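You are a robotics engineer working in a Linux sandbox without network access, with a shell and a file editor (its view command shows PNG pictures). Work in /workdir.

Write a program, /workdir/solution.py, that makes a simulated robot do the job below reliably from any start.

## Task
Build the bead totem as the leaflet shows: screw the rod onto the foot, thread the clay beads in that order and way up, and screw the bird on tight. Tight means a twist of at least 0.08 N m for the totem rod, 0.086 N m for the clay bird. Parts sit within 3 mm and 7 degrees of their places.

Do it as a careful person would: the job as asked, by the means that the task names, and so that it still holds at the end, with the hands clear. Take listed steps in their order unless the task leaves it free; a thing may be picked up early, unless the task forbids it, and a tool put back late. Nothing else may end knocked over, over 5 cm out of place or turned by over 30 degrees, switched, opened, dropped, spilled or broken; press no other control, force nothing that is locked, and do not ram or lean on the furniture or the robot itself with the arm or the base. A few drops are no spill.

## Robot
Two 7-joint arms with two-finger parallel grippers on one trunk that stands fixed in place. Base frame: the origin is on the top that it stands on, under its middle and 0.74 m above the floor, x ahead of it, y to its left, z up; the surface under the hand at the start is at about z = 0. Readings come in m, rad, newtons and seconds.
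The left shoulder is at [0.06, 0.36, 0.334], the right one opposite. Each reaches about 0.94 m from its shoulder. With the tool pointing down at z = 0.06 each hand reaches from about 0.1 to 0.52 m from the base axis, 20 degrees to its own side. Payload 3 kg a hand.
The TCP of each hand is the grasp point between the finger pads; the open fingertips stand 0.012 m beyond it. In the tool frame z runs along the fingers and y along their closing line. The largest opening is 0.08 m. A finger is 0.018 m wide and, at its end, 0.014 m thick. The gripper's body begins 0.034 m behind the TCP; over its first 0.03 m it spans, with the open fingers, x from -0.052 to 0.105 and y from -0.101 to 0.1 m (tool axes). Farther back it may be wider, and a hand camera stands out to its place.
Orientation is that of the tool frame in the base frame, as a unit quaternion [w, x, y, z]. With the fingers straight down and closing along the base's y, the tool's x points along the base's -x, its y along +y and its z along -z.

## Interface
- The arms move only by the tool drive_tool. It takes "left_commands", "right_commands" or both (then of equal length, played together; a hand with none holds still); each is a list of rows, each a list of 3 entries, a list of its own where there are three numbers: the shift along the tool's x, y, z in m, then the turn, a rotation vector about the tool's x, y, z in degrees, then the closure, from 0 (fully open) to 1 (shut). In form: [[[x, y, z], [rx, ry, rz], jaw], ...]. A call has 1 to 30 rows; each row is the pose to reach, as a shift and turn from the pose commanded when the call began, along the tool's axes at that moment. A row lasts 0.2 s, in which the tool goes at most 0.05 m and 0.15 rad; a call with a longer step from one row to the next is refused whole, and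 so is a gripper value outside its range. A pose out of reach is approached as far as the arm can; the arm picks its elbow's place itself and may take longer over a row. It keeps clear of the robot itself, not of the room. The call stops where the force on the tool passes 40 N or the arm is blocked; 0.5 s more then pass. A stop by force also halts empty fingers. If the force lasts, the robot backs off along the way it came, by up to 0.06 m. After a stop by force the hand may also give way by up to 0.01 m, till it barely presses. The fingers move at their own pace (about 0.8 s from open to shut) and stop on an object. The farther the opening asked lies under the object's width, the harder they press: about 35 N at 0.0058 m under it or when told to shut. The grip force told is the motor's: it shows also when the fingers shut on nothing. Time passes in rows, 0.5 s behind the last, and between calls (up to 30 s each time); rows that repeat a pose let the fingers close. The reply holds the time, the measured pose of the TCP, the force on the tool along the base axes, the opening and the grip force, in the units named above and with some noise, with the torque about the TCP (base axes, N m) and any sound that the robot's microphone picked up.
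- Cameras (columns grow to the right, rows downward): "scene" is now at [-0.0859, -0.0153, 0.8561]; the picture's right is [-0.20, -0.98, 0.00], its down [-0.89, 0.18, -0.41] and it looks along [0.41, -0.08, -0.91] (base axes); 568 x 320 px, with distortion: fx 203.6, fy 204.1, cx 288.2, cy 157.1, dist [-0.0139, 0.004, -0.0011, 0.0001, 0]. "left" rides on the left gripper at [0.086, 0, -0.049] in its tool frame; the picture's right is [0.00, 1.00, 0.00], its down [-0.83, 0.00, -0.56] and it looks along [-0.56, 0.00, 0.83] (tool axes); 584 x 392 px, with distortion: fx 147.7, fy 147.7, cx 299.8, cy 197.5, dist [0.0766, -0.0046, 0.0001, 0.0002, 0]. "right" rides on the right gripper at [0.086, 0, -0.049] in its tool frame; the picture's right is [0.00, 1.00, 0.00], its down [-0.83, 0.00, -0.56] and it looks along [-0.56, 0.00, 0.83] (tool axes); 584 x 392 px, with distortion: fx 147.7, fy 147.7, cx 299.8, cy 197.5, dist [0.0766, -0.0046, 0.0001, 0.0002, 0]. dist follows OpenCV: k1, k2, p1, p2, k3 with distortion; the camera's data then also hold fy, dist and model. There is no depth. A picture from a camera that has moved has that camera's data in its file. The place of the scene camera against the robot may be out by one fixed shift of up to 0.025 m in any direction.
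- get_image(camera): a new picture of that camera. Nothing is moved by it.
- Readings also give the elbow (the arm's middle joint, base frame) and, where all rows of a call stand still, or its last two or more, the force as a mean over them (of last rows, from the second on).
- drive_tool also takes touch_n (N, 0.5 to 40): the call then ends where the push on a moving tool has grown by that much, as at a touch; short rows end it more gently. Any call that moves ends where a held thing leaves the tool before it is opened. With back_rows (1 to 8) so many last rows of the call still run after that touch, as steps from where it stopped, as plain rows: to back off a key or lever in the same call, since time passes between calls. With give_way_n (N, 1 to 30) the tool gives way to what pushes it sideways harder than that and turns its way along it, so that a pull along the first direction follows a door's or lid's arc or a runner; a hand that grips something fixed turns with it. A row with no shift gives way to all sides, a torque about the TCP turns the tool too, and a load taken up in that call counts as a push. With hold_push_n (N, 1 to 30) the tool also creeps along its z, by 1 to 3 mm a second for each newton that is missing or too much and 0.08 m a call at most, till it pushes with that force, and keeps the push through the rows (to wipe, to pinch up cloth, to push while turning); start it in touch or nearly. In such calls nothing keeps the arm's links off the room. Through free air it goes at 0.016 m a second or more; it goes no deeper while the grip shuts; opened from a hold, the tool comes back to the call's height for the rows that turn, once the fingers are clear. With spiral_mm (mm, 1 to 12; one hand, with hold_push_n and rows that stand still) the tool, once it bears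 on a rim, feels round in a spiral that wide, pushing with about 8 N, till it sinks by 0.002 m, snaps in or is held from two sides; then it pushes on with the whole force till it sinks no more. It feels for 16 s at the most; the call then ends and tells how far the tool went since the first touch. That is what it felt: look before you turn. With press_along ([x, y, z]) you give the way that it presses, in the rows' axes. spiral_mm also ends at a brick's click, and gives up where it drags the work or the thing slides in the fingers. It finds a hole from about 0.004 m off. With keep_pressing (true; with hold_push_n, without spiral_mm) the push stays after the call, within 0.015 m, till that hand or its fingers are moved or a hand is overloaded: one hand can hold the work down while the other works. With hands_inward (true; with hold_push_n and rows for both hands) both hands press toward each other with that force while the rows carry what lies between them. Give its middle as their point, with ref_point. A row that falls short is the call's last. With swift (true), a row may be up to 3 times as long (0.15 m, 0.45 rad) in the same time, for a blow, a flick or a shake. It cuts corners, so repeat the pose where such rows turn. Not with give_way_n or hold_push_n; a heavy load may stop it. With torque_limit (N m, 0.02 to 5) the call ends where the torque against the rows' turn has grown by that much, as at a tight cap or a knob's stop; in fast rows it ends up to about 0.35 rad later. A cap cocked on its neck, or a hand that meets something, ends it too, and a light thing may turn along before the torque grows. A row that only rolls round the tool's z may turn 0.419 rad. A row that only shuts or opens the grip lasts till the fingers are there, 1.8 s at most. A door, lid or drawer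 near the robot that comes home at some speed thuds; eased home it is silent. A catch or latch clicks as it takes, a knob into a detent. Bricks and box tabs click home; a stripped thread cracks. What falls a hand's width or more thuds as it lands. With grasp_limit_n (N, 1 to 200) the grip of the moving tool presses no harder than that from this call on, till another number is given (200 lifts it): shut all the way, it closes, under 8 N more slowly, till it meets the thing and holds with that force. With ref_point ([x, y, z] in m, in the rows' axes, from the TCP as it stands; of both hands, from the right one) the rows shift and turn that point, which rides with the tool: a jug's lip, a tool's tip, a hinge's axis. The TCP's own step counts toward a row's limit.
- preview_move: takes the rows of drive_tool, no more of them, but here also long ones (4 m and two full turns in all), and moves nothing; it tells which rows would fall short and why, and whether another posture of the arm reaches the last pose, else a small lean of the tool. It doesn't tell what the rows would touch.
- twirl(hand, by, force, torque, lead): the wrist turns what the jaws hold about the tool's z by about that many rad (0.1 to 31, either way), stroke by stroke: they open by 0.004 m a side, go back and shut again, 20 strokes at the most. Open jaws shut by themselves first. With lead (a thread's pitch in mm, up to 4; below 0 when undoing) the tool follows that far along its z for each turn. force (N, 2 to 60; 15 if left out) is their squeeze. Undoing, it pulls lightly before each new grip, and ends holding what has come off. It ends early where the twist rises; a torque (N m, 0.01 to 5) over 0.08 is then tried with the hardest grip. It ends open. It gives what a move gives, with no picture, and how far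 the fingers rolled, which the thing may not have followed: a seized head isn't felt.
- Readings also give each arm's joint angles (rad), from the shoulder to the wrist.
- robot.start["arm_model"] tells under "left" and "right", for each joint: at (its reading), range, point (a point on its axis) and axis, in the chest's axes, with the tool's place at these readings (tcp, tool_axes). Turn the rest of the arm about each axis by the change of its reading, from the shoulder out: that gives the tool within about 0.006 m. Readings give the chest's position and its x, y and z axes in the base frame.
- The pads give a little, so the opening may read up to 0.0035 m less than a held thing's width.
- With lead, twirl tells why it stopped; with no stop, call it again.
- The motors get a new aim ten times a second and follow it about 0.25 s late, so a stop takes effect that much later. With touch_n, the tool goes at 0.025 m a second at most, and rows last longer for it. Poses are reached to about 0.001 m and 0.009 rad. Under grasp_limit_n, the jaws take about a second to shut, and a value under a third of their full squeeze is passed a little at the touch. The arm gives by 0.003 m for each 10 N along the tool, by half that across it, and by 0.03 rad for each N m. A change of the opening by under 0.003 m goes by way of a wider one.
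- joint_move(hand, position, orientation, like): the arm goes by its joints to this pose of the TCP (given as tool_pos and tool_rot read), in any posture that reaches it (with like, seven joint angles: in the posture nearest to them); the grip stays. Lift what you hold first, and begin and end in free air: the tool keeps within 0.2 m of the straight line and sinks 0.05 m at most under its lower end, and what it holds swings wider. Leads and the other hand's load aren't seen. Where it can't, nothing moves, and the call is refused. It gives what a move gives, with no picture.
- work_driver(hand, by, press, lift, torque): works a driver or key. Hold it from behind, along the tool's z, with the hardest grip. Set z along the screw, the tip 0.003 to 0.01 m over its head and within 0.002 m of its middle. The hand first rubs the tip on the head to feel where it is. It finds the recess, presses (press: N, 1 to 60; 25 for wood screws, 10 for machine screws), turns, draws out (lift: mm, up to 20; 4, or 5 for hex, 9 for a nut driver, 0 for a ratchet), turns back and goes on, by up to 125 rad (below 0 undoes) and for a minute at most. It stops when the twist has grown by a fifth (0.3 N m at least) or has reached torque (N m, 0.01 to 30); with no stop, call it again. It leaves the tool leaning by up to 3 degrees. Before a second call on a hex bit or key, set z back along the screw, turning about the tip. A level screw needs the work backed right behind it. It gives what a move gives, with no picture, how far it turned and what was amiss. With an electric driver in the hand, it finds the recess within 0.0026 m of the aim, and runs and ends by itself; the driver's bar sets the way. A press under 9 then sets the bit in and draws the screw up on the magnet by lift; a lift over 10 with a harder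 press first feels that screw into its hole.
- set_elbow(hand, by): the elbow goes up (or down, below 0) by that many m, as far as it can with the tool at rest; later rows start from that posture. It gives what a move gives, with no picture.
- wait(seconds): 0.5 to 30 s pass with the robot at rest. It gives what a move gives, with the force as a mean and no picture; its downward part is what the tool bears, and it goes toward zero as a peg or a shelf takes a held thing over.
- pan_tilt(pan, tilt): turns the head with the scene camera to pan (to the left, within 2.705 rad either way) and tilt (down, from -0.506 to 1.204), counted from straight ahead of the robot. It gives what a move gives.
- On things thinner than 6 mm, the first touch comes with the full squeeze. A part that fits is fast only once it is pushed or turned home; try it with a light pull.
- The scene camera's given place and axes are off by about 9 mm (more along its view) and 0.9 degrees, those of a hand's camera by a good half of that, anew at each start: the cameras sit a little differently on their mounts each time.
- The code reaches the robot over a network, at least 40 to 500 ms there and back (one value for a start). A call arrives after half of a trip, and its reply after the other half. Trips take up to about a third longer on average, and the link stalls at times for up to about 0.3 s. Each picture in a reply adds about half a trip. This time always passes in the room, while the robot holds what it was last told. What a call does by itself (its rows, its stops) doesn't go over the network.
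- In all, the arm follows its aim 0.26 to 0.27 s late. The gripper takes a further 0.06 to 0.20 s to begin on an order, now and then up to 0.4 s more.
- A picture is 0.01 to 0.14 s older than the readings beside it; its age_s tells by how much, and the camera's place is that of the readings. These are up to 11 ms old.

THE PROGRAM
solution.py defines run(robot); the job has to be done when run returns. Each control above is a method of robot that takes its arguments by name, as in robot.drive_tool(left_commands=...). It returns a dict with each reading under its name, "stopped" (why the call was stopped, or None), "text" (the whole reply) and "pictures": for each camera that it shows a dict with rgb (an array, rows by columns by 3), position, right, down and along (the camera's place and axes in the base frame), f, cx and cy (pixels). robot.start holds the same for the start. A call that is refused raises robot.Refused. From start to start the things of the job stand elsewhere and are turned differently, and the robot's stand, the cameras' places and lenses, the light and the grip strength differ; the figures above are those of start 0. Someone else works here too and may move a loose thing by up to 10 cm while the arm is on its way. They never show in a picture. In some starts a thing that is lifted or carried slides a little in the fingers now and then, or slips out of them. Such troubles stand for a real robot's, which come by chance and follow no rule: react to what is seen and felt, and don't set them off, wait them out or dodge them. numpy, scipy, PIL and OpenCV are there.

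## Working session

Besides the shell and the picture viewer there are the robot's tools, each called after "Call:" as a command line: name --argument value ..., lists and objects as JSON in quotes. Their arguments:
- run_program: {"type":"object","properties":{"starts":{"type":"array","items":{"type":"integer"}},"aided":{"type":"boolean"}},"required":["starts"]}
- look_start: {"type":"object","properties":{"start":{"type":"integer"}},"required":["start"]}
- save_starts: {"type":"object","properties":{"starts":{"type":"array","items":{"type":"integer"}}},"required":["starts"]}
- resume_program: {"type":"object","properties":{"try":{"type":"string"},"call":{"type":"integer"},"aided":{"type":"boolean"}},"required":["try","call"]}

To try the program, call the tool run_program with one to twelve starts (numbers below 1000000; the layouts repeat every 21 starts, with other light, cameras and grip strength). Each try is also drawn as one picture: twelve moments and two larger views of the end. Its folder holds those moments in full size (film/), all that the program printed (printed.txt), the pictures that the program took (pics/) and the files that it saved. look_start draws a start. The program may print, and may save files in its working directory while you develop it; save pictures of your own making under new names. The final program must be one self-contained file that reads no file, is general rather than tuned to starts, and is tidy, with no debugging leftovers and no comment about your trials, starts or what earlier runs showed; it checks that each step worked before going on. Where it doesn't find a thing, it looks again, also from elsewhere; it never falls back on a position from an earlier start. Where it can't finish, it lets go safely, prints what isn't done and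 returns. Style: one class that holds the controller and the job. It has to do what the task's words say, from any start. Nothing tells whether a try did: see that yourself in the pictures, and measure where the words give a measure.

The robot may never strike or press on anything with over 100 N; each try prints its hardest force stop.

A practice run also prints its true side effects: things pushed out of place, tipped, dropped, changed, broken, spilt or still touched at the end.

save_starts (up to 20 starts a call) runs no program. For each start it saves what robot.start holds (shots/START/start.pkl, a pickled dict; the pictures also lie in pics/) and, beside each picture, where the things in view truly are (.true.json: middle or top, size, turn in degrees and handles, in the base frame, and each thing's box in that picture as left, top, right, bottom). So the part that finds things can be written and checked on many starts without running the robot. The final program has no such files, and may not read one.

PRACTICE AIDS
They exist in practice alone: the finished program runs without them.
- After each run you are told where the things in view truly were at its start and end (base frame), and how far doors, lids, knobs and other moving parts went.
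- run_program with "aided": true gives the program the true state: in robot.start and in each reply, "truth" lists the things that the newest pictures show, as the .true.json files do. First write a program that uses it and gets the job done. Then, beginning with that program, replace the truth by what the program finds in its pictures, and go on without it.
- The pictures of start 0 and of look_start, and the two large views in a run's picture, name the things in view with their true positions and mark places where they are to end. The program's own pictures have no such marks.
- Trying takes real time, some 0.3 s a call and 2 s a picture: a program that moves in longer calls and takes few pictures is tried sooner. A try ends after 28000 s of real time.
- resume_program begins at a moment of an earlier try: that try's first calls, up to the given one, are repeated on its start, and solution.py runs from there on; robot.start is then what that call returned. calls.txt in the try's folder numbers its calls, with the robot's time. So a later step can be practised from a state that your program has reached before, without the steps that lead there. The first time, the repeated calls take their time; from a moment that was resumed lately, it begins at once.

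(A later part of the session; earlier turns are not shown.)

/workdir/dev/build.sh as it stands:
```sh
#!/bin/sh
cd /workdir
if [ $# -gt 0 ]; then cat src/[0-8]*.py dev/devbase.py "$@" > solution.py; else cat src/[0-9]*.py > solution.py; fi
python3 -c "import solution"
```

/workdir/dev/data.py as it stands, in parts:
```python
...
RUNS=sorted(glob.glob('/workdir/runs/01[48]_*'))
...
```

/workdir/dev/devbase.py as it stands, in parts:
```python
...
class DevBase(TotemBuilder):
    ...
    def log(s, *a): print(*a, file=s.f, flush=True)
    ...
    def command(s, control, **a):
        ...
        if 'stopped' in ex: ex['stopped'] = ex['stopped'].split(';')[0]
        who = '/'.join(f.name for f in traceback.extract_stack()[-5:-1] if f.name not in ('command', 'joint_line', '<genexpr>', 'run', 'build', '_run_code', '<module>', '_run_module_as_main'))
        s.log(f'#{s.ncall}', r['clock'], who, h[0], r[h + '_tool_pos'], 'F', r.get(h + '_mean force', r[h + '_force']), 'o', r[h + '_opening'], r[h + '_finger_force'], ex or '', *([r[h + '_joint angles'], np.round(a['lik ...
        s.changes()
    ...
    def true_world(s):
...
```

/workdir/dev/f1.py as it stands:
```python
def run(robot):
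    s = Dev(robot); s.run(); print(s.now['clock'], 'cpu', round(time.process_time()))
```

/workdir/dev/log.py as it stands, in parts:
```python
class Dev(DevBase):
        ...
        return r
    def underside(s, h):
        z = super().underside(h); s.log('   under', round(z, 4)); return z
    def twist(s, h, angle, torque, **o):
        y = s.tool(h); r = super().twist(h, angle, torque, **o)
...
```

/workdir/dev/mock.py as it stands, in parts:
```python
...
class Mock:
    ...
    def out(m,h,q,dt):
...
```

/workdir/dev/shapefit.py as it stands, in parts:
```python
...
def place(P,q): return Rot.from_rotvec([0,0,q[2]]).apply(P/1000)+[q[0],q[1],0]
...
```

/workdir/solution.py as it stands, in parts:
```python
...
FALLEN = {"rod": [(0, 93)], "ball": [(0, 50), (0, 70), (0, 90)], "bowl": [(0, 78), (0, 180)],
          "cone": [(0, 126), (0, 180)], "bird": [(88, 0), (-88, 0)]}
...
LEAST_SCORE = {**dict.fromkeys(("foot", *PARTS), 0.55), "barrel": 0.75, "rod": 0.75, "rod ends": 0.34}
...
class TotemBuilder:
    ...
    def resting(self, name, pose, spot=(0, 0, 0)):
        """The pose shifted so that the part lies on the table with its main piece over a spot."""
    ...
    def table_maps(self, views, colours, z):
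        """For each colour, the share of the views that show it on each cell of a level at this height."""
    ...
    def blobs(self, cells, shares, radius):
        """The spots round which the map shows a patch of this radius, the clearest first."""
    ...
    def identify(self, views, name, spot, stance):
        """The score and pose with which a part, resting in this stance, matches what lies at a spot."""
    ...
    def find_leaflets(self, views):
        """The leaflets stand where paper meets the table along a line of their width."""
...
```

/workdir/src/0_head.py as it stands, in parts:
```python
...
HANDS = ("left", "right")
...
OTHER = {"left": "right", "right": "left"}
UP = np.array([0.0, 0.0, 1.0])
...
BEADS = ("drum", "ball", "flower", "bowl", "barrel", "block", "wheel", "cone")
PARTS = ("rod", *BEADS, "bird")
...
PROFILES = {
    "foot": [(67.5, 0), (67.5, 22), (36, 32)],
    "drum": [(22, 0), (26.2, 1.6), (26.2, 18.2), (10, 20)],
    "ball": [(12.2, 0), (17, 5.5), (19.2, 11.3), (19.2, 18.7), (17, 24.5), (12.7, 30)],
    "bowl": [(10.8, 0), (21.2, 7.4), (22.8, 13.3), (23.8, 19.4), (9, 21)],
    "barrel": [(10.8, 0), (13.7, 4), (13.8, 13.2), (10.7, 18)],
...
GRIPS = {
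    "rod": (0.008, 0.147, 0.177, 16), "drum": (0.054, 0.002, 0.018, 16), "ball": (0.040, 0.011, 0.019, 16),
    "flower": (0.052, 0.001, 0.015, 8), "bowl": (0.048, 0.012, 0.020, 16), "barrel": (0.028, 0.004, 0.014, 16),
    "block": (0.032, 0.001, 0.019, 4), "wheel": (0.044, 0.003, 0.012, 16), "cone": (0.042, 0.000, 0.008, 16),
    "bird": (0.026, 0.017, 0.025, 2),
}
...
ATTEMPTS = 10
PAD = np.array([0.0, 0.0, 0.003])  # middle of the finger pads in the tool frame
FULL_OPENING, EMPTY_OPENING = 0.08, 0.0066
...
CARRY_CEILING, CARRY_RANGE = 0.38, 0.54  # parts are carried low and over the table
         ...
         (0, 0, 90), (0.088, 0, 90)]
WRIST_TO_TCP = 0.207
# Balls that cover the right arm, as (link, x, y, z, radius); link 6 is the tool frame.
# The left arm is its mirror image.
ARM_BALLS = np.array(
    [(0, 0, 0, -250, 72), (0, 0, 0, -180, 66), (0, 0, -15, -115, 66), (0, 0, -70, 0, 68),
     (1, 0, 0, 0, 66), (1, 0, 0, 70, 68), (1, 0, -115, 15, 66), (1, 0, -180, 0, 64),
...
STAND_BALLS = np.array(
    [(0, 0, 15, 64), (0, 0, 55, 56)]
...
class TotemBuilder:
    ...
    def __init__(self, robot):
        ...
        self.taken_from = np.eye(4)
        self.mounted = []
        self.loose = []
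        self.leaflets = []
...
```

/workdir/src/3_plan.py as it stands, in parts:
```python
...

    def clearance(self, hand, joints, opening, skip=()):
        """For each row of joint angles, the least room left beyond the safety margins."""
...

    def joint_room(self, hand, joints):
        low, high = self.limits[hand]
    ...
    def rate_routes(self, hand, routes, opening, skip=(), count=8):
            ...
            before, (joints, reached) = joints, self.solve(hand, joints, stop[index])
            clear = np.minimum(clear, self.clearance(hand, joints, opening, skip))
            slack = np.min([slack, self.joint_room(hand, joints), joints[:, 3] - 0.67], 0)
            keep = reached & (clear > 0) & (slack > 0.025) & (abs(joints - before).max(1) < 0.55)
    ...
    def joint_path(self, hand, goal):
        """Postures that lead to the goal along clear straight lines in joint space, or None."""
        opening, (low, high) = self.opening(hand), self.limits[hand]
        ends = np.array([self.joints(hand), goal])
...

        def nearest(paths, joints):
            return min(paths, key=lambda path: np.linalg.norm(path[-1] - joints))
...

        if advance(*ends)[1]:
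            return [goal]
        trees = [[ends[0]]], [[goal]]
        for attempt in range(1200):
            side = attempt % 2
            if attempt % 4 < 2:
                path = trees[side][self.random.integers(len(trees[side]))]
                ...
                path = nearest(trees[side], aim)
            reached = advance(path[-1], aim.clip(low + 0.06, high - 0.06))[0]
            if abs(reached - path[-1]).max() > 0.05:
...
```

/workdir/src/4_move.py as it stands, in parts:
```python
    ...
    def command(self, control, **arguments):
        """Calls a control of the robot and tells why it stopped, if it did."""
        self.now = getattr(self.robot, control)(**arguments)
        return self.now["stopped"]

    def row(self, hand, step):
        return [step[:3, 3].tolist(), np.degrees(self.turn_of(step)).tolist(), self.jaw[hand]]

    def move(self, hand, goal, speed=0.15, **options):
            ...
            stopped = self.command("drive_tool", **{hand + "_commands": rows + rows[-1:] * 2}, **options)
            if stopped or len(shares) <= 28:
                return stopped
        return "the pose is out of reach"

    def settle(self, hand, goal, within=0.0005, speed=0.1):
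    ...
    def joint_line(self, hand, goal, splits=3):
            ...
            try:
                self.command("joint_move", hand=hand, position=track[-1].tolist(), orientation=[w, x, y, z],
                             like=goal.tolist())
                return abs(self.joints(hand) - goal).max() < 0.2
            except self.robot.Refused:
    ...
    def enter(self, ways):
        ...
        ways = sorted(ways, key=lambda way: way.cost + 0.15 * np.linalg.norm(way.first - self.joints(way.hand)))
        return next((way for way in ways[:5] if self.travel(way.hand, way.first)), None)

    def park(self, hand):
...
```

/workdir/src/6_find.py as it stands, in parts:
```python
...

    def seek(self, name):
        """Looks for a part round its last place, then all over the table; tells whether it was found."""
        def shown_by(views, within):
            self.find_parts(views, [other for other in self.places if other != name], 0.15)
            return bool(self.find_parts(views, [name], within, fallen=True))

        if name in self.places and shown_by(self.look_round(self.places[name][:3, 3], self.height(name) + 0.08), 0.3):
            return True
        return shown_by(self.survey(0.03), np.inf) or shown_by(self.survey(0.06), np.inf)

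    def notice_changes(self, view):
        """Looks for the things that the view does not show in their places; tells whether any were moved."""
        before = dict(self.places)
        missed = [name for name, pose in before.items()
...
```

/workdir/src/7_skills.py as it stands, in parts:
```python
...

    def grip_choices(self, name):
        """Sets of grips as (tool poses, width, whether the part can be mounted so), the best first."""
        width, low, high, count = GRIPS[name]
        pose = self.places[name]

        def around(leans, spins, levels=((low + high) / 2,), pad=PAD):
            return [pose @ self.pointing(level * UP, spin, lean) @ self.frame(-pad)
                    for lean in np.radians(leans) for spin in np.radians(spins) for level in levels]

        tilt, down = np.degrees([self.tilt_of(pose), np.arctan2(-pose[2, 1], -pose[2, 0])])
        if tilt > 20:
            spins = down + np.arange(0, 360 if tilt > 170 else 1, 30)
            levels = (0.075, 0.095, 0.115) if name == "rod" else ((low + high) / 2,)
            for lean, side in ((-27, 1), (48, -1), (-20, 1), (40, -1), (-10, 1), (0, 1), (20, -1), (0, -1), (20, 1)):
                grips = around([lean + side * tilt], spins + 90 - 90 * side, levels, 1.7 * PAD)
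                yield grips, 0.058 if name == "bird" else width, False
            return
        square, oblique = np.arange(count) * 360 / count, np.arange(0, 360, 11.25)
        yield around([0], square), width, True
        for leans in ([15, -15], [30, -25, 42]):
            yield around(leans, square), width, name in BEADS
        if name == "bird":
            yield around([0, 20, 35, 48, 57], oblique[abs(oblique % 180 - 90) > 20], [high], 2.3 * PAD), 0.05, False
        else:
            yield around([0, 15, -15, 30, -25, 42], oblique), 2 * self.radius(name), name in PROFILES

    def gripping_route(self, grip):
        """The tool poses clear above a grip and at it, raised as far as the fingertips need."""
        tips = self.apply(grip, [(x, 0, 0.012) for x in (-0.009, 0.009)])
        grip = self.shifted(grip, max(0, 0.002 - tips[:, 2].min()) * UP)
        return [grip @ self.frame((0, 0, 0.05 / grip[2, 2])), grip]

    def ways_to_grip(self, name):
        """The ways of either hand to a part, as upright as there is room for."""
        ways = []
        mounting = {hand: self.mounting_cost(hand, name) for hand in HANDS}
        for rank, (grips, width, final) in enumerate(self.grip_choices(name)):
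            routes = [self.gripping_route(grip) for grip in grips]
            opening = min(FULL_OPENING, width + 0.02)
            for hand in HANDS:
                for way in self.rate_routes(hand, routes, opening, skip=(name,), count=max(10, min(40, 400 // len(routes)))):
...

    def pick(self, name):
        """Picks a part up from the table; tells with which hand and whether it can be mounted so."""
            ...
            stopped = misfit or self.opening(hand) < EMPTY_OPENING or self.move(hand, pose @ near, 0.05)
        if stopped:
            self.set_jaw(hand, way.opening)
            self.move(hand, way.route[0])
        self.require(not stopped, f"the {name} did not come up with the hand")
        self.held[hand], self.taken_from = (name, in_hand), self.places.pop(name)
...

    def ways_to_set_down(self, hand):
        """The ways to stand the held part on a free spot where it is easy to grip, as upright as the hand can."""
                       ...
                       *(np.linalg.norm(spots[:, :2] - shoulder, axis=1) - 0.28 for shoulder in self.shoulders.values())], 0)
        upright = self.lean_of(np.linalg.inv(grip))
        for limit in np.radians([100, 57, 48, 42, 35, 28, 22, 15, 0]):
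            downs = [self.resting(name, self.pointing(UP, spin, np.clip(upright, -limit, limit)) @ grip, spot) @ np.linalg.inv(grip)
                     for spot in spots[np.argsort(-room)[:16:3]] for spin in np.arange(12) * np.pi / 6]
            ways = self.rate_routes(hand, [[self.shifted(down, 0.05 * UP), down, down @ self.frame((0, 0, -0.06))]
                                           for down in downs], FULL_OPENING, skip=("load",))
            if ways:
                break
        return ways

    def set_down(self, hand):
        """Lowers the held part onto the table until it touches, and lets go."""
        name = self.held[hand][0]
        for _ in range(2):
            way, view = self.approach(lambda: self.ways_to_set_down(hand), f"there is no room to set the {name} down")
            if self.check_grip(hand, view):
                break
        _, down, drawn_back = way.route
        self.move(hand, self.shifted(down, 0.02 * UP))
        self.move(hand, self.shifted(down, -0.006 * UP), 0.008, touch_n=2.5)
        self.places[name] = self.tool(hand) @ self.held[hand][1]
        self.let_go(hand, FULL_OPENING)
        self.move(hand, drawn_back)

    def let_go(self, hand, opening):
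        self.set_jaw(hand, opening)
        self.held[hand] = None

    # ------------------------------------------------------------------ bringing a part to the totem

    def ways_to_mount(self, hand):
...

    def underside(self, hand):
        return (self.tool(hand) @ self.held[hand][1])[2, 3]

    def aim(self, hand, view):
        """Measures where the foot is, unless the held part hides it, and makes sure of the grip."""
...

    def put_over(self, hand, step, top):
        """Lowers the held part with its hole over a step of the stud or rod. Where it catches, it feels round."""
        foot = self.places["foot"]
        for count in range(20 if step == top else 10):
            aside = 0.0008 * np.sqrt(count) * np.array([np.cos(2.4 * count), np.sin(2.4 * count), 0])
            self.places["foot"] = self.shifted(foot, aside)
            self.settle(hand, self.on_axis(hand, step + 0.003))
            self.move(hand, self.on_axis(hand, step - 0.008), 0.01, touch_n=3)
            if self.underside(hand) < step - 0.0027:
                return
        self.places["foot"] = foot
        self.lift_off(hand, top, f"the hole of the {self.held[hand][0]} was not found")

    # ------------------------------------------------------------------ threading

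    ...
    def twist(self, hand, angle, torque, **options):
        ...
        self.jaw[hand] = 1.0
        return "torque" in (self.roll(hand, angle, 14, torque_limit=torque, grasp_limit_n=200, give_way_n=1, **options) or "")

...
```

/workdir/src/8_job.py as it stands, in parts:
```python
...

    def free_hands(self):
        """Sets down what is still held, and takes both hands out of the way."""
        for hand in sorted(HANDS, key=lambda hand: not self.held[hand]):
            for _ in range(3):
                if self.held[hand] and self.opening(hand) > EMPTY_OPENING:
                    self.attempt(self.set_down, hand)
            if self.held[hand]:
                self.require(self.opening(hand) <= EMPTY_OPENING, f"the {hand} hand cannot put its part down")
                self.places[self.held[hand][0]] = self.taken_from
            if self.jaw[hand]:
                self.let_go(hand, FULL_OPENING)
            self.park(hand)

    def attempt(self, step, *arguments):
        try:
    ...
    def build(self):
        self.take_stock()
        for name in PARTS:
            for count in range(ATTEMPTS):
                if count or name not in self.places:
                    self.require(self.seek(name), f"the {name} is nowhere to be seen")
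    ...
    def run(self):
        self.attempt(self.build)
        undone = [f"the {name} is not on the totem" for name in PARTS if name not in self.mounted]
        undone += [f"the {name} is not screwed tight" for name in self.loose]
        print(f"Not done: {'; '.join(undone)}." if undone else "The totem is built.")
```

```bash
cd /workdir && cp -r src src_bak2 && python3 - <<'E'
import re
def sub(f,a,b):
    t=open('src/'+f).read(); assert t.count(a)==1,(f,a,t.count(a)); open('src/'+f,'w').write(t.replace(a,b))
def block(f,start,end,new):
    t=open('src/'+f).read(); i=t.index(start); j=t.index(end,i) if end else len(t); open('src/'+f,'w').write(t[:i]+new+t[j:])
open('dev/ed.py','w').write('''def sub(f,a,b):
    t=open('/workdir/src/'+f).read(); assert t.count(a)==1,(f,a,t.count(a)); open('/workdir/src/'+f,'w').write(t.replace(a,b))
def block(f,start,end,new):
    t=open('/workdir/src/'+f).read(); i=t.index(start); j=t.index(end,i) if end else len(t); open('/workdir/src/'+f,'w').write(t[:i]+new+t[j:])
''')
block('3_plan.py','    def clearance(','    def joint_room','''    def clearances(self, hand, joints, opening, skip=()):
        """For each row of joint angles, the room left beyond the safety margin toward each kind of obstacle."""
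        def gaps(chosen, margin, others, other_radii):
            squares = ((balls[:, chosen] ** 2).sum(-1)[..., None] + (others ** 2).sum(-1)[..., None, :]
                       - 2 * balls[:, chosen] @ np.swapaxes(others, -1, -2))
            return (np.sqrt(squares.clip(0)) - (radii + margin)[chosen, None] - other_radii).min((1, 2))

        balls, radii = self.arm_balls(hand, joints, opening)
        link = np.append(ARM_BALLS[:, 0], [7] * 6)
        moving, gripper = link >= 2, link >= 6
        forearm = (link == 4) & (np.append(ARM_BALLS[:, 3], [0] * 6) < 0)
        margins = np.select([link == 7, link == 6], [0.002, 0.003], 0.015)
        padded = radii + margins
        room = [(self.room_distance(balls[:, gripper], skip) - padded[gripper]).min(1),
                (self.room_distance(balls[:, moving & ~gripper]) - padded[moving & ~gripper]).min(1),
                (balls[..., 2] - padded)[:, moving & (link < 7)].min(1),
                gaps(moving, margins + 0.004, STAND_BALLS[:, :3] / 1000, STAND_BALLS[:, 3] / 1000),
                gaps(moving, 0.022, *self.arm_balls(OTHER[hand], self.joints(OTHER[hand]), FULL_OPENING)),
                gaps(link >= 4, np.where(link == 4, 0.012, 0.025), balls[:, ~moving], radii[~moving]),
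                gaps(gripper, 0.02, balls[:, forearm], radii[forearm])]
        room += [(np.linalg.norm(balls[:, gripper, :2] - shoulder, axis=2) - radii[gripper]).min(1) - ARM_BASE_RADIUS
                 for shoulder in self.shoulders.values()]
        if self.held[hand] and "load" not in skip:
            name, grip = self.held[hand]
            corners = self.apply(grip, np.vstack(self.shapes[name])[::7])
            tools = self.link_frames(hand, joints)[0][:, 6]
            load = corners @ tools[:, :3, :3].transpose(0, 2, 1) + tools[:, None, :3, 3]
            room += [np.minimum(self.room_distance(load, skip), load[..., 2]).min(1) - 0.01,
                     CARRY_CEILING - tools[:, 2, 3], CARRY_RANGE - self.from_foot(tools[:, :3, 3])]
        return np.column_stack(room)

''')
sub('3_plan.py','self.clearance(hand, joints, opening, skip))','self.clearances(hand, joints, opening, skip).min(1))')
block('3_plan.py','        opening, (low, high) = self.opening','        def nearest(','''        ends, opening = np.array([self.joints(hand), goal]), self.opening(hand)
        at_ends = self.clearances(hand, ends, opening) - 0.004
        heights = self.link_frames(hand, ends)[0][:, 6, 2, 3]
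        floor, ceiling = min(*heights, 0.25) - 0.01, max(*heights, 0.65) + 0.1
        low, high = self.limits[hand] + [[0.06], [-0.06]]
        high[3], low[5] = 2.75, -0.2

        def advance(start, aim):
            """The farthest posture toward the aim, and whether it is the aim itself. Only the ends may be tight."""
            line = np.linspace(start, aim, int(abs(aim - start).max() / 0.03) + 2)
            from_ends = abs(line[:, None] - ends).max(2, keepdims=True)
            needed = (at_ends + (0.02 - 2 * (at_ends + 0.004).clip(None, 0)) * from_ends).min(1).clip(None, 0.015)
            z = self.link_frames(hand, line)[0][:, 6, 2, 3]
            blocked = np.flatnonzero((z < floor) | (z > ceiling) | (self.clearances(hand, line, opening) <= needed).any(1))
            return (line[max(blocked[0] - 2, 0)], False) if len(blocked) else (aim, True)

''')
sub('3_plan.py','''        if advance(*ends)[1]:
''','''        if at_ends[1].min() < -0.016:
            return None
        if advance(*ends)[1]:
''')
sub('3_plan.py','aim.clip(low + 0.06, high - 0.06)','aim.clip(low, high)')
sub('3_plan.py','joints[:, 3] - 0.67], 0)','joints[:, 3] - 0.67, joints[:, 5] + 0.47], 0)')
sub('0_head.py','WRIST_TO_TCP = 0.207\n','WRIST_TO_TCP = 0.207\nARM_BASE_RADIUS = 0.102  # the robot keeps its grippers so far from the first axis of each arm\n')
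sub('0_head.py','        self.mounted = []\n','        self.failed_grips = []\n        self.mounted = []\n')
sub('4_move.py','''        self.now = getattr(self.robot, control)(**arguments)
        return self.now["stopped"]
''','''        self.now = getattr(self.robot, control)(**arguments)
        stopped = self.now["stopped"] or ""
        self.require("passed its limit" not in stopped, "an arm met something")
        return stopped
''')
sub('4_move.py','''            if stopped or len(shares) <= 28:
                return stopped
        return "the pose is out of reach"
''','''            if stopped or len(shares) <= 28:
                break
        return stopped or ("out of reach" if np.linalg.norm((self.tool(hand) - goal)[:3, 3]) > 0.007 else "")
''')
sub('4_move.py','''                self.command("joint_move", hand=hand, position=track[-1].tolist(), orientation=[w, x, y, z],
                             like=goal.tolist())
''','''                stopped = self.command("joint_move", hand=hand, position=track[-1].tolist(),
                                       orientation=[w, x, y, z], like=goal.tolist())
                self.require(not stopped, stopped)
''')
sub('4_move.py','''        return next((way for way in ways[:5] if self.travel(way.hand, way.first)), None)
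''','''        for way in ways[:5]:
            if self.travel(way.hand, way.first):
                return way
            if not self.held[way.hand]:
                self.park(way.hand)
        return None
''')
block('6_find.py','    def seek(','    def notice_changes','''    def seek(self, name):
        """Looks for a part round its last place or all over the table; tells whether it was seen from close by."""
        for _ in range(5):
            last = self.places.get(name)
            views = self.survey(0.04) if last is None else self.look_round(last[:3, 3], self.height(name) + 0.08)
            self.places.pop(name, None)
            self.find_parts(views, list(self.places), 0.15)
            if self.find_parts(views, [name], fallen=True) and last is not None:
                if np.linalg.norm((self.places[name] - last)[:2, 3]) < 0.05:
                    return True
        return False

''')
block('7_skills.py','    def grip_choices(','    def pick(','''    def grip_choices(self, name):
        """Sets of grips as (tool poses, width, whether the part can be mounted so), the best first.

        A fallen part is gripped so that the hand can right it. The last sets only get a part out of a tight spot.
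        """
        def around(leans, spins, levels=(np.mean(GRIPS[name][1:3]),), pad=PAD, pose=self.places[name]):
            return [pose @ self.pointing(level * UP, spin, lean) @ self.frame(-pad)
                    for lean in np.radians(leans) for spin in np.radians(spins) for level in levels]

        place, (width, _, _, count) = self.places[name], GRIPS[name]
        square, oblique = np.arange(count) * 360 / count, np.arange(0, 360, 11.25)
        tilt, down = np.degrees([self.tilt_of(place), np.arctan2(-place[2, 1], -place[2, 0])])
        if tilt > 20:
            spins = down + np.arange(0, 360 if tilt > 170 else 1, 30)
            levels = (0.075, 0.095, 0.115) if name == "rod" else (np.mean(GRIPS[name][1:3]),)
            for lean, side in ((-27, 1), (48, -1), (-20, 1), (40, -1), (-10, 1), (0, 1), (20, -1), (0, -1), (20, 1)):
                grips = around([lean + side * tilt], spins + 90 - 90 * side, levels, 1.7 * PAD)
                yield grips, 0.058 if name == "bird" else width, False
        else:
            yield around([0], square), width, True
            for leans in ([15, -15], [30, -25, 42]):
                yield around(leans, square), width, name in BEADS
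            if name in PROFILES:
                yield around([0, 15, -15, 30, -25, 42], oblique), width, True
        if name == "bird":
            oblique = oblique[abs(oblique % 180 - 90) > 20]
        level = self.frame(self.middle(name, place), self.yaw_of(place) * UP)
        for leans in ([0, 20, -20], [35, -27, 45], [50, 55, 60]) * (name != "rod"):
            yield around(leans, oblique, [0], 2 * PAD, level), min(2 * self.radius(name), 0.054), False

    def gripping_route(self, grip):
        """The tool poses clear above a grip and at it, raised as far as the fingertips and the gripper's body need."""
        corners = self.apply(grip, [(-0.009, 0, 0.012), (0.009, 0, 0.012), (-0.0555, 0, -0.042)])
        grip = self.shifted(grip, max(0, 0.002 - corners[:, 2].min()) * UP)
        return [grip @ self.frame((0, 0, 0.05 / grip[2, 2])), grip]

    def ways_to_grip(self, name):
        """The ways of either hand to a part, as upright as there is room for."""
        ways = []
        mounting = {hand: self.mounting_cost(hand, name) for hand in HANDS}
        for rank, (grips, width, final) in enumerate(self.grip_choices(name)):
            routes = [self.gripping_route(grip) for grip in grips]
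            opening = min(FULL_OPENING, width + 0.02)
            for hand in HANDS:
                for way in self.rate_routes(hand, routes, opening, skip=(name,), count=max(10, min(40, 400 // len(routes)))):
                    way.cost += 1.5 * rank + (mounting[hand] if final else 12 if name == "rod" else 5)
                    way.cost += 3 * sum(abs(way.route[1] - failed).max() < 0.3 for failed in self.failed_grips)
                    way.opening, way.final = opening, final
                    ways.append(way)
            if sum(way.cost < 3 + 1.5 * rank for way in ways) > 4:
                break
        return ways

''')
sub('7_skills.py','''        if stopped:
            self.set_jaw(hand, way.opening)
''','''        if stopped:
            self.failed_grips.append(way.route[1])
            self.set_jaw(hand, way.opening)
''')
block('7_skills.py','    def ways_to_set_down(','        upright = self.lean_of','''    def free_spots(self, hand):
        """Spots of the table, well apart, where there is the most room for a hand."""
        spots, chosen = self.grid((0.2, 0.47), (-0.45, 0.3), 0.02).reshape(-1, 3), []
        reach = {arm: np.linalg.norm(spots[:, :2] - self.shoulders[arm], axis=1) for arm in HANDS}
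        room = np.min([self.room_distance(spots) - 0.06, self.from_foot(spots) - 0.16, 0.46 - self.from_foot(spots),
                       reach["left"] - 0.26, reach["right"] - 0.26, 0.66 - reach[hand]], 0)
        for _ in range(7):
            chosen.append(spots[room.argmax()])
            room[np.linalg.norm(spots - chosen[-1], axis=1) < 0.05] = -1
        return chosen

    def ways_to_set_down(self, hand):
        """The ways to stand the held part on a free spot, as upright as the hand can."""
        (name, grip), spots = self.held[hand], self.free_spots(hand)
''')
sub('7_skills.py','for spot in spots[np.argsort(-room)[:16:3]] for','for spot in spots for')
sub('7_skills.py','''            if ways:
                break
        return ways

    def set_down(self, hand):''','''            if ways:
                break
        for way in ways:
            way.cost += 0.4 * (way.index // 12)
        return ways

    def set_down(self, hand):''')
block('7_skills.py','    def put_over(','    # ------------------------------------------------------------------ threading','''    def put_over(self, hand, step, top):
        """Lowers the held part over a step of the stud or rod, giving way to its chamfer. If it catches, it feels round."""
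        name, grip = self.held[hand]
        for count in range(16 if step == top else 8):
            aside = 0.0011 * np.sqrt(count) * np.array([np.cos(2.4 * count), np.sin(2.4 * count), 0])
            self.settle(hand, self.shifted(self.on_axis(hand, step + 0.003), aside * (1 if step == top else 0.7)))
            self.move(hand, self.shifted(self.tool(hand), -0.011 * UP), 0.01, touch_n=8, give_way_n=1)
            part = self.tool(hand) @ grip
            if part[2, 3] < step - 0.0037:
                self.places["foot"] = self.frame((*part[:2, 3], 0))
                return
        self.lift_off(hand, top, f"the hole of the {name} was not found")

''')
block('7_skills.py','    def underside(','    def aim(','')
sub('7_skills.py','''return "torque" in (self.roll(hand, angle, 14, torque_limit=torque, grasp_limit_n=200, give_way_n=1, **options) or "")''','''return "torque" in self.roll(hand, angle, 14, torque_limit=torque, grasp_limit_n=200, give_way_n=1, **options)''')
sub('8_job.py','''        for name in PARTS:
            for count in range(ATTEMPTS):''','''        for name in PARTS:
            self.failed_grips = []
            for count in range(ATTEMPTS):''')
block('8_job.py','    def free_hands(','    def attempt(','''    def free_hands(self):
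        """Sets down what is still held, if need be right under the hand, and takes both hands out of the way."""
        for hand in sorted(HANDS, key=lambda hand: not self.held[hand]):
            for step in (self.set_down, self.set_down, self.set_down, self.lower):
                if self.held[hand] and self.opening(hand) > EMPTY_OPENING:
                    self.attempt(step, hand)
            if self.held[hand]:
                self.places[self.held[hand][0]] = self.taken_from
            if self.jaw[hand]:
                self.let_go(hand, FULL_OPENING)
            self.park(hand)

''')
block('7_skills.py','    def set_down(','    def let_go(','''    def set_down(self, hand):
        """Takes the held part to a free spot and leaves it there."""
        name = self.held[hand][0]
        for _ in range(2):
            way, view = self.approach(lambda: self.ways_to_set_down(hand), f"there is no room to set the {name} down")
            if self.check_grip(hand, view):
                break
        self.move(hand, self.shifted(way.route[1], 0.02 * UP))
        self.lower(hand)

    def lower(self, hand):
        """Lowers the held part until it touches, lets go and draws back."""
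        name, grip = self.held[hand]
        drop = self.apply(self.tool(hand) @ grip, np.vstack(self.shapes[name]))[:, 2].min() + 0.006
        self.move(hand, self.shifted(self.tool(hand), -drop * UP), max(0.008, drop / 20), touch_n=2.5)
        self.places[name] = self.tool(hand) @ grip
        self.let_go(hand, FULL_OPENING)
        self.move(hand, self.tool(hand) @ self.frame((0, 0, -0.06)))

''')
sub('8_job.py','''        self.attempt(self.build)
''','''        self.attempt(self.build)
        self.attempt(self.free_hands)
''')
t=open('dev/log.py').read()
t=t.replace('''    def underside(s, h):
        z = super().underside(h); s.log('   under', round(z, 4)); return z
''','''    def move(s, h, *a, **o):
        r = super().move(h, *a, **o)
        if traceback.extract_stack(limit=2)[0].name == 'put_over': s.log('   under', round((s.tool(h) @ s.held[h][1])[2, 3], 4))
        return r
''')
open('dev/log.py','w').write(t)
t=open('dev/devbase.py').read(); t=t.replace("traceback.extract_stack()[-5:-1] if f.name not in ('command',","traceback.extract_stack()[-6:-1] if f.name not in ('command', 'add', 'move', 'attempt',"); open('dev/devbase.py','w').write(t)
E
dev/build.sh dev/log.py dev/f1.py; export OMP_NUM_THREADS=1; (python3 dev/t2.py 0 1 2 3 4 5 6 7 8 9 10 > /tmp/o1 2>&1 & python3 dev/t2.py 11 12 13 14 15 16 17 18 19 20 > /tmp/o2 2>&1; wait); cat /tmp/o1 /tmp/o2
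```

```text
0 rod r0 6.0/2.1 m4 3s|flo l-15 4.0/2.0 m8 4s|bow l42 5.2/0.1 m4 2s 21
1 rod r0 6.0/2.1 m4 3s|blo l30 5.2/0.7 m10 3s 21
2 rod r0 6.0/2.1 m4 3s|blo l-27 12.7R/1.3 m4 2s 19
3 con l-25 5.9/0.1 m3 2s 19
4 rod r0 6.0/2.1 m4 3s|bal l0 2.8/2.8 m9 2s|bar l-25 7.1/4.1 m9 4s 19
5 blo l-25 6.5/1.1 m6 2s 18
6 bal l0 3.4/1.7 m11 7s|flo r42 9.4/NONE m5 58s|bir r45 12.1R/0.5 m4 3s 80
7 bal l-25 5.5/3.0 m5 3s 18
8  19
9 bir l20 10.1R/0.3 m4 3s 20
10 bir r55 15.7R/2.5 m5 3s 18
11  20
12 flo l42 7.7/0.2 m6 3s|blo l-20 13.0R/0.5 m7 4s 23
13  18
14  18
15 whe l-25 4.9/1.8 m9 2s 18
16  18
17 bow l0 1.7/0.5 m10 2s|whe l0 2.3/0.4 m10 6s 23
18 rod r0 6.0/2.1 m4 3s|whe l30 7.1/0.0 m5 2s 19
19 rod r0 6.0/2.1 m4 3s|blo l-15 3.0/1.5 m8 2s 22
20  20
```

```bash
cd /workdir; export OMP_NUM_THREADS=1; cat > /tmp/b.py <<'E'
import sys; sys.path.insert(0,'/workdir/dev')
from mock import *
os.chdir('/tmp')
m=Mock(6); s=S.DevBase(m); s.true_world()
for h in S.HANDS: s.now=m.out(h,np.array(S.PARKED),0); m.r[h+'_opening']=.08
for n in ('rod','drum','ball'): s.places.pop(n); s.mounted.append(n)
print({k:v[:2,3] for k,v in s.places.items()})
W=sorted(s.ways_to_grip('flower'),key=lambda w:w.cost)
for w in W[:8]: print(w.hand,round(w.cost,1),w.final,np.degrees(s.lean_of(w.route[1])).round(),w.first.round(2),(1000*s.clearances(w.hand,w.first,.07)[0]).round())
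w=W[0]; p=s.places.pop('flower'); s.held[w.hand]='flower',np.linalg.inv(w.route[1])@p
print((1000*s.clearances(w.hand,w.first,.052)[0]).round())
E
python3 /tmp/b.py
```

```text
{'foot': array([ 0.23, -0.1 ]), 'bowl': array([0.19 , 0.102]), 'barrel': array([0.213, 0.007]), 'wheel': array([0.352, 0.142]), 'cone': array([ 0.249, -0.222]), 'block': array([ 0.341, -0.108]), 'flower': array([ 0.115, -0.226]), 'bird': array([0.103, 0.048])}
right 9.4 True 42.0 [ 0.47  0.13  0.92  2.88 -0.38  0.94  0.05] [ 10.  61.  60.  11. 177.  41. 102. 303.  42.]
right 9.4 True 42.0 [ 0.85  0.09  0.58  2.89 -0.3   0.92 -0.01] [ 10.  66.  60.  11. 177.  54. 102. 303.  42.]
right 9.4 True 42.0 [ 0.93  0.08  0.5   2.89 -0.29  0.91 -0.02] [ 10.  66.  60.  11. 177.  54. 102. 303.  42.]
right 9.5 True 42.0 [ 0.99  0.08  0.44  2.89 -0.28  0.91 -0.02] [ 10.  67.  60.  11. 177.  54. 102. 303.  42.]
right 9.5 True 42.0 [ 1.09  0.08  0.34  2.89 -0.27  0.91 -0.03] [ 10.  67.  60.  11. 177.  54. 102. 303.  42.]
right 9.6 True 42.0 [ 1.47  0.07 -0.02  2.89 -0.23  0.9  -0.06] [ 10.  70.  60.  11. 177.  54. 102. 303.  42.]
right 9.6 True 42.0 [ 1.51  0.07 -0.06  2.89 -0.23  0.9  -0.07] [ 10.  70.  60.  11. 177.  54. 102. 303.  42.]
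right 9.7 True 42.0 [ 1.71  0.07 -0.25  2.89 -0.21  0.9  -0.08] [ 10.  71.  60.  11. 177.  53. 102. 303.  42.]
[ 10.  61.  60.  11. 177.  41. 102. 303.  42.  40. 313. 394.]
```

```bash
cd /workdir && export OMP_NUM_THREADS=1; python3 - <<'E'
import sys; sys.path.insert(0,'dev')
from ed import *
sub('3_plan.py','high[3], low[5] = 2.75, -0.2','high[3], low[5] = max(2.75, *ends[:, 3]), min(-0.2, *ends[:, 5])')
sub('3_plan.py','.min(1).clip(None, 0.015)','.min(1).clip(None, wanted)')
sub('3_plan.py','ends, opening = np.array([self.joints(hand), goal]), self.opening(hand)','ends, opening, wanted = np.array([self.joints(hand), goal]), self.opening(hand), 0.015')
sub('3_plan.py','            side = attempt % 2\n','            side, wanted = attempt % 2, max(0.003, 0.015 - attempt / 25000)\n')
E
dev/build.sh dev/log.py dev/f1.py; cat >> /tmp/b.py <<'E'
s.now=m.out(w.hand,w.first,0); m.r[w.hand+'_opening']=.052
M=sorted(s.ways_to_mount(w.hand),key=lambda x:x.cost+.15*np.linalg.norm(x.first-w.first))
for x in M[:4]:
    t=time.time(); p=s.joint_path(w.hand,x.first); print(x.first.round(2),p and len(p),round(time.time()-t,1))
M=sorted(s.ways_to_set_down(w.hand),key=lambda x:x.cost+.15*np.linalg.norm(x.first-w.first))
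for x in M[:2]:
    t=time.time(); p=s.joint_path(w.hand,x.first); print(x.first.round(2),x.route[1,:3,3],p and len(p),round(time.time()-t,1))
E
python3 /tmp/b.py | tail -6
```

```text
[ 1.   -0.22  0.17  2.45 -0.24  1.59 -0.34] 3 2.7
[ 0.78 -0.23  0.38  2.45 -0.21  1.58 -0.38] 6 1.2
[ 0.78 -0.17  0.14  2.39  0.11  1.65  0.09] 3 1.5
[ 0.82 -0.17  0.11  2.39  0.11  1.65  0.1 ] 3 1.6
[-0.57  0.31  0.2   2.48  0.06  1.08  0.12] [ 0.3617 -0.451   0.0169] 3 2.5
[-0.79  0.34  0.41  2.48 -0.02  1.08  0.19] [ 0.3617 -0.451   0.0169] 5 2.6
```

```bash
cd /workdir && export OMP_NUM_THREADS=1; cp solution.py /tmp/solution_snapshot.py; cat > dev/p4.py <<'E'
"""false scores of the fallen search when the true part is left out"""
import sys; sys.path.insert(0,'/workdir/dev')
from data import *
for r in RUNS[int(sys.argv[1])::int(sys.argv[2])]:
    s,V=survey(r); s.find_leaflets(V); s.find_parts(V,('foot',*S.PARTS)); out=[]
    cells,maps=s.table_maps(V,S.PARTS,.016)
    for name in S.PARTS:
        true=s.places.pop(name)
        st=[np.eye(4)]+[s.resting(name,s.frame(turn=(*t,0))) for t in np.radians(S.FALLEN.get(name,[(0,90)]))]
        spots=s.blobs(cells,maps[name],.016 if name=='bird' else s.radius(name)); spots=spots[np.linalg.norm((spots-true[:3,3])[:,:2],axis=1)>.05][:4]
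        M=[s.identify(V,name,p,x) for p in spots for x in st]; s.places[name]=true
        if M:
            sc,p=max(M,key=lambda m:m[0])
            if sc>S.LEAST_SCORE[name]-.1: out.append(f"{name} {sc:.2f} {(p[:2,3]-s.places['foot'][:2,3]).round(2)} t{np.degrees(s.tilt_of(p)):.0f}")
    print(r[-8:],' | '.join(out),flush=True)
E
nohup python3 dev/p4.py 0 2 > /tmp/p4.txt 2>&1 &
sleep 3
```

```text
(no output)
```

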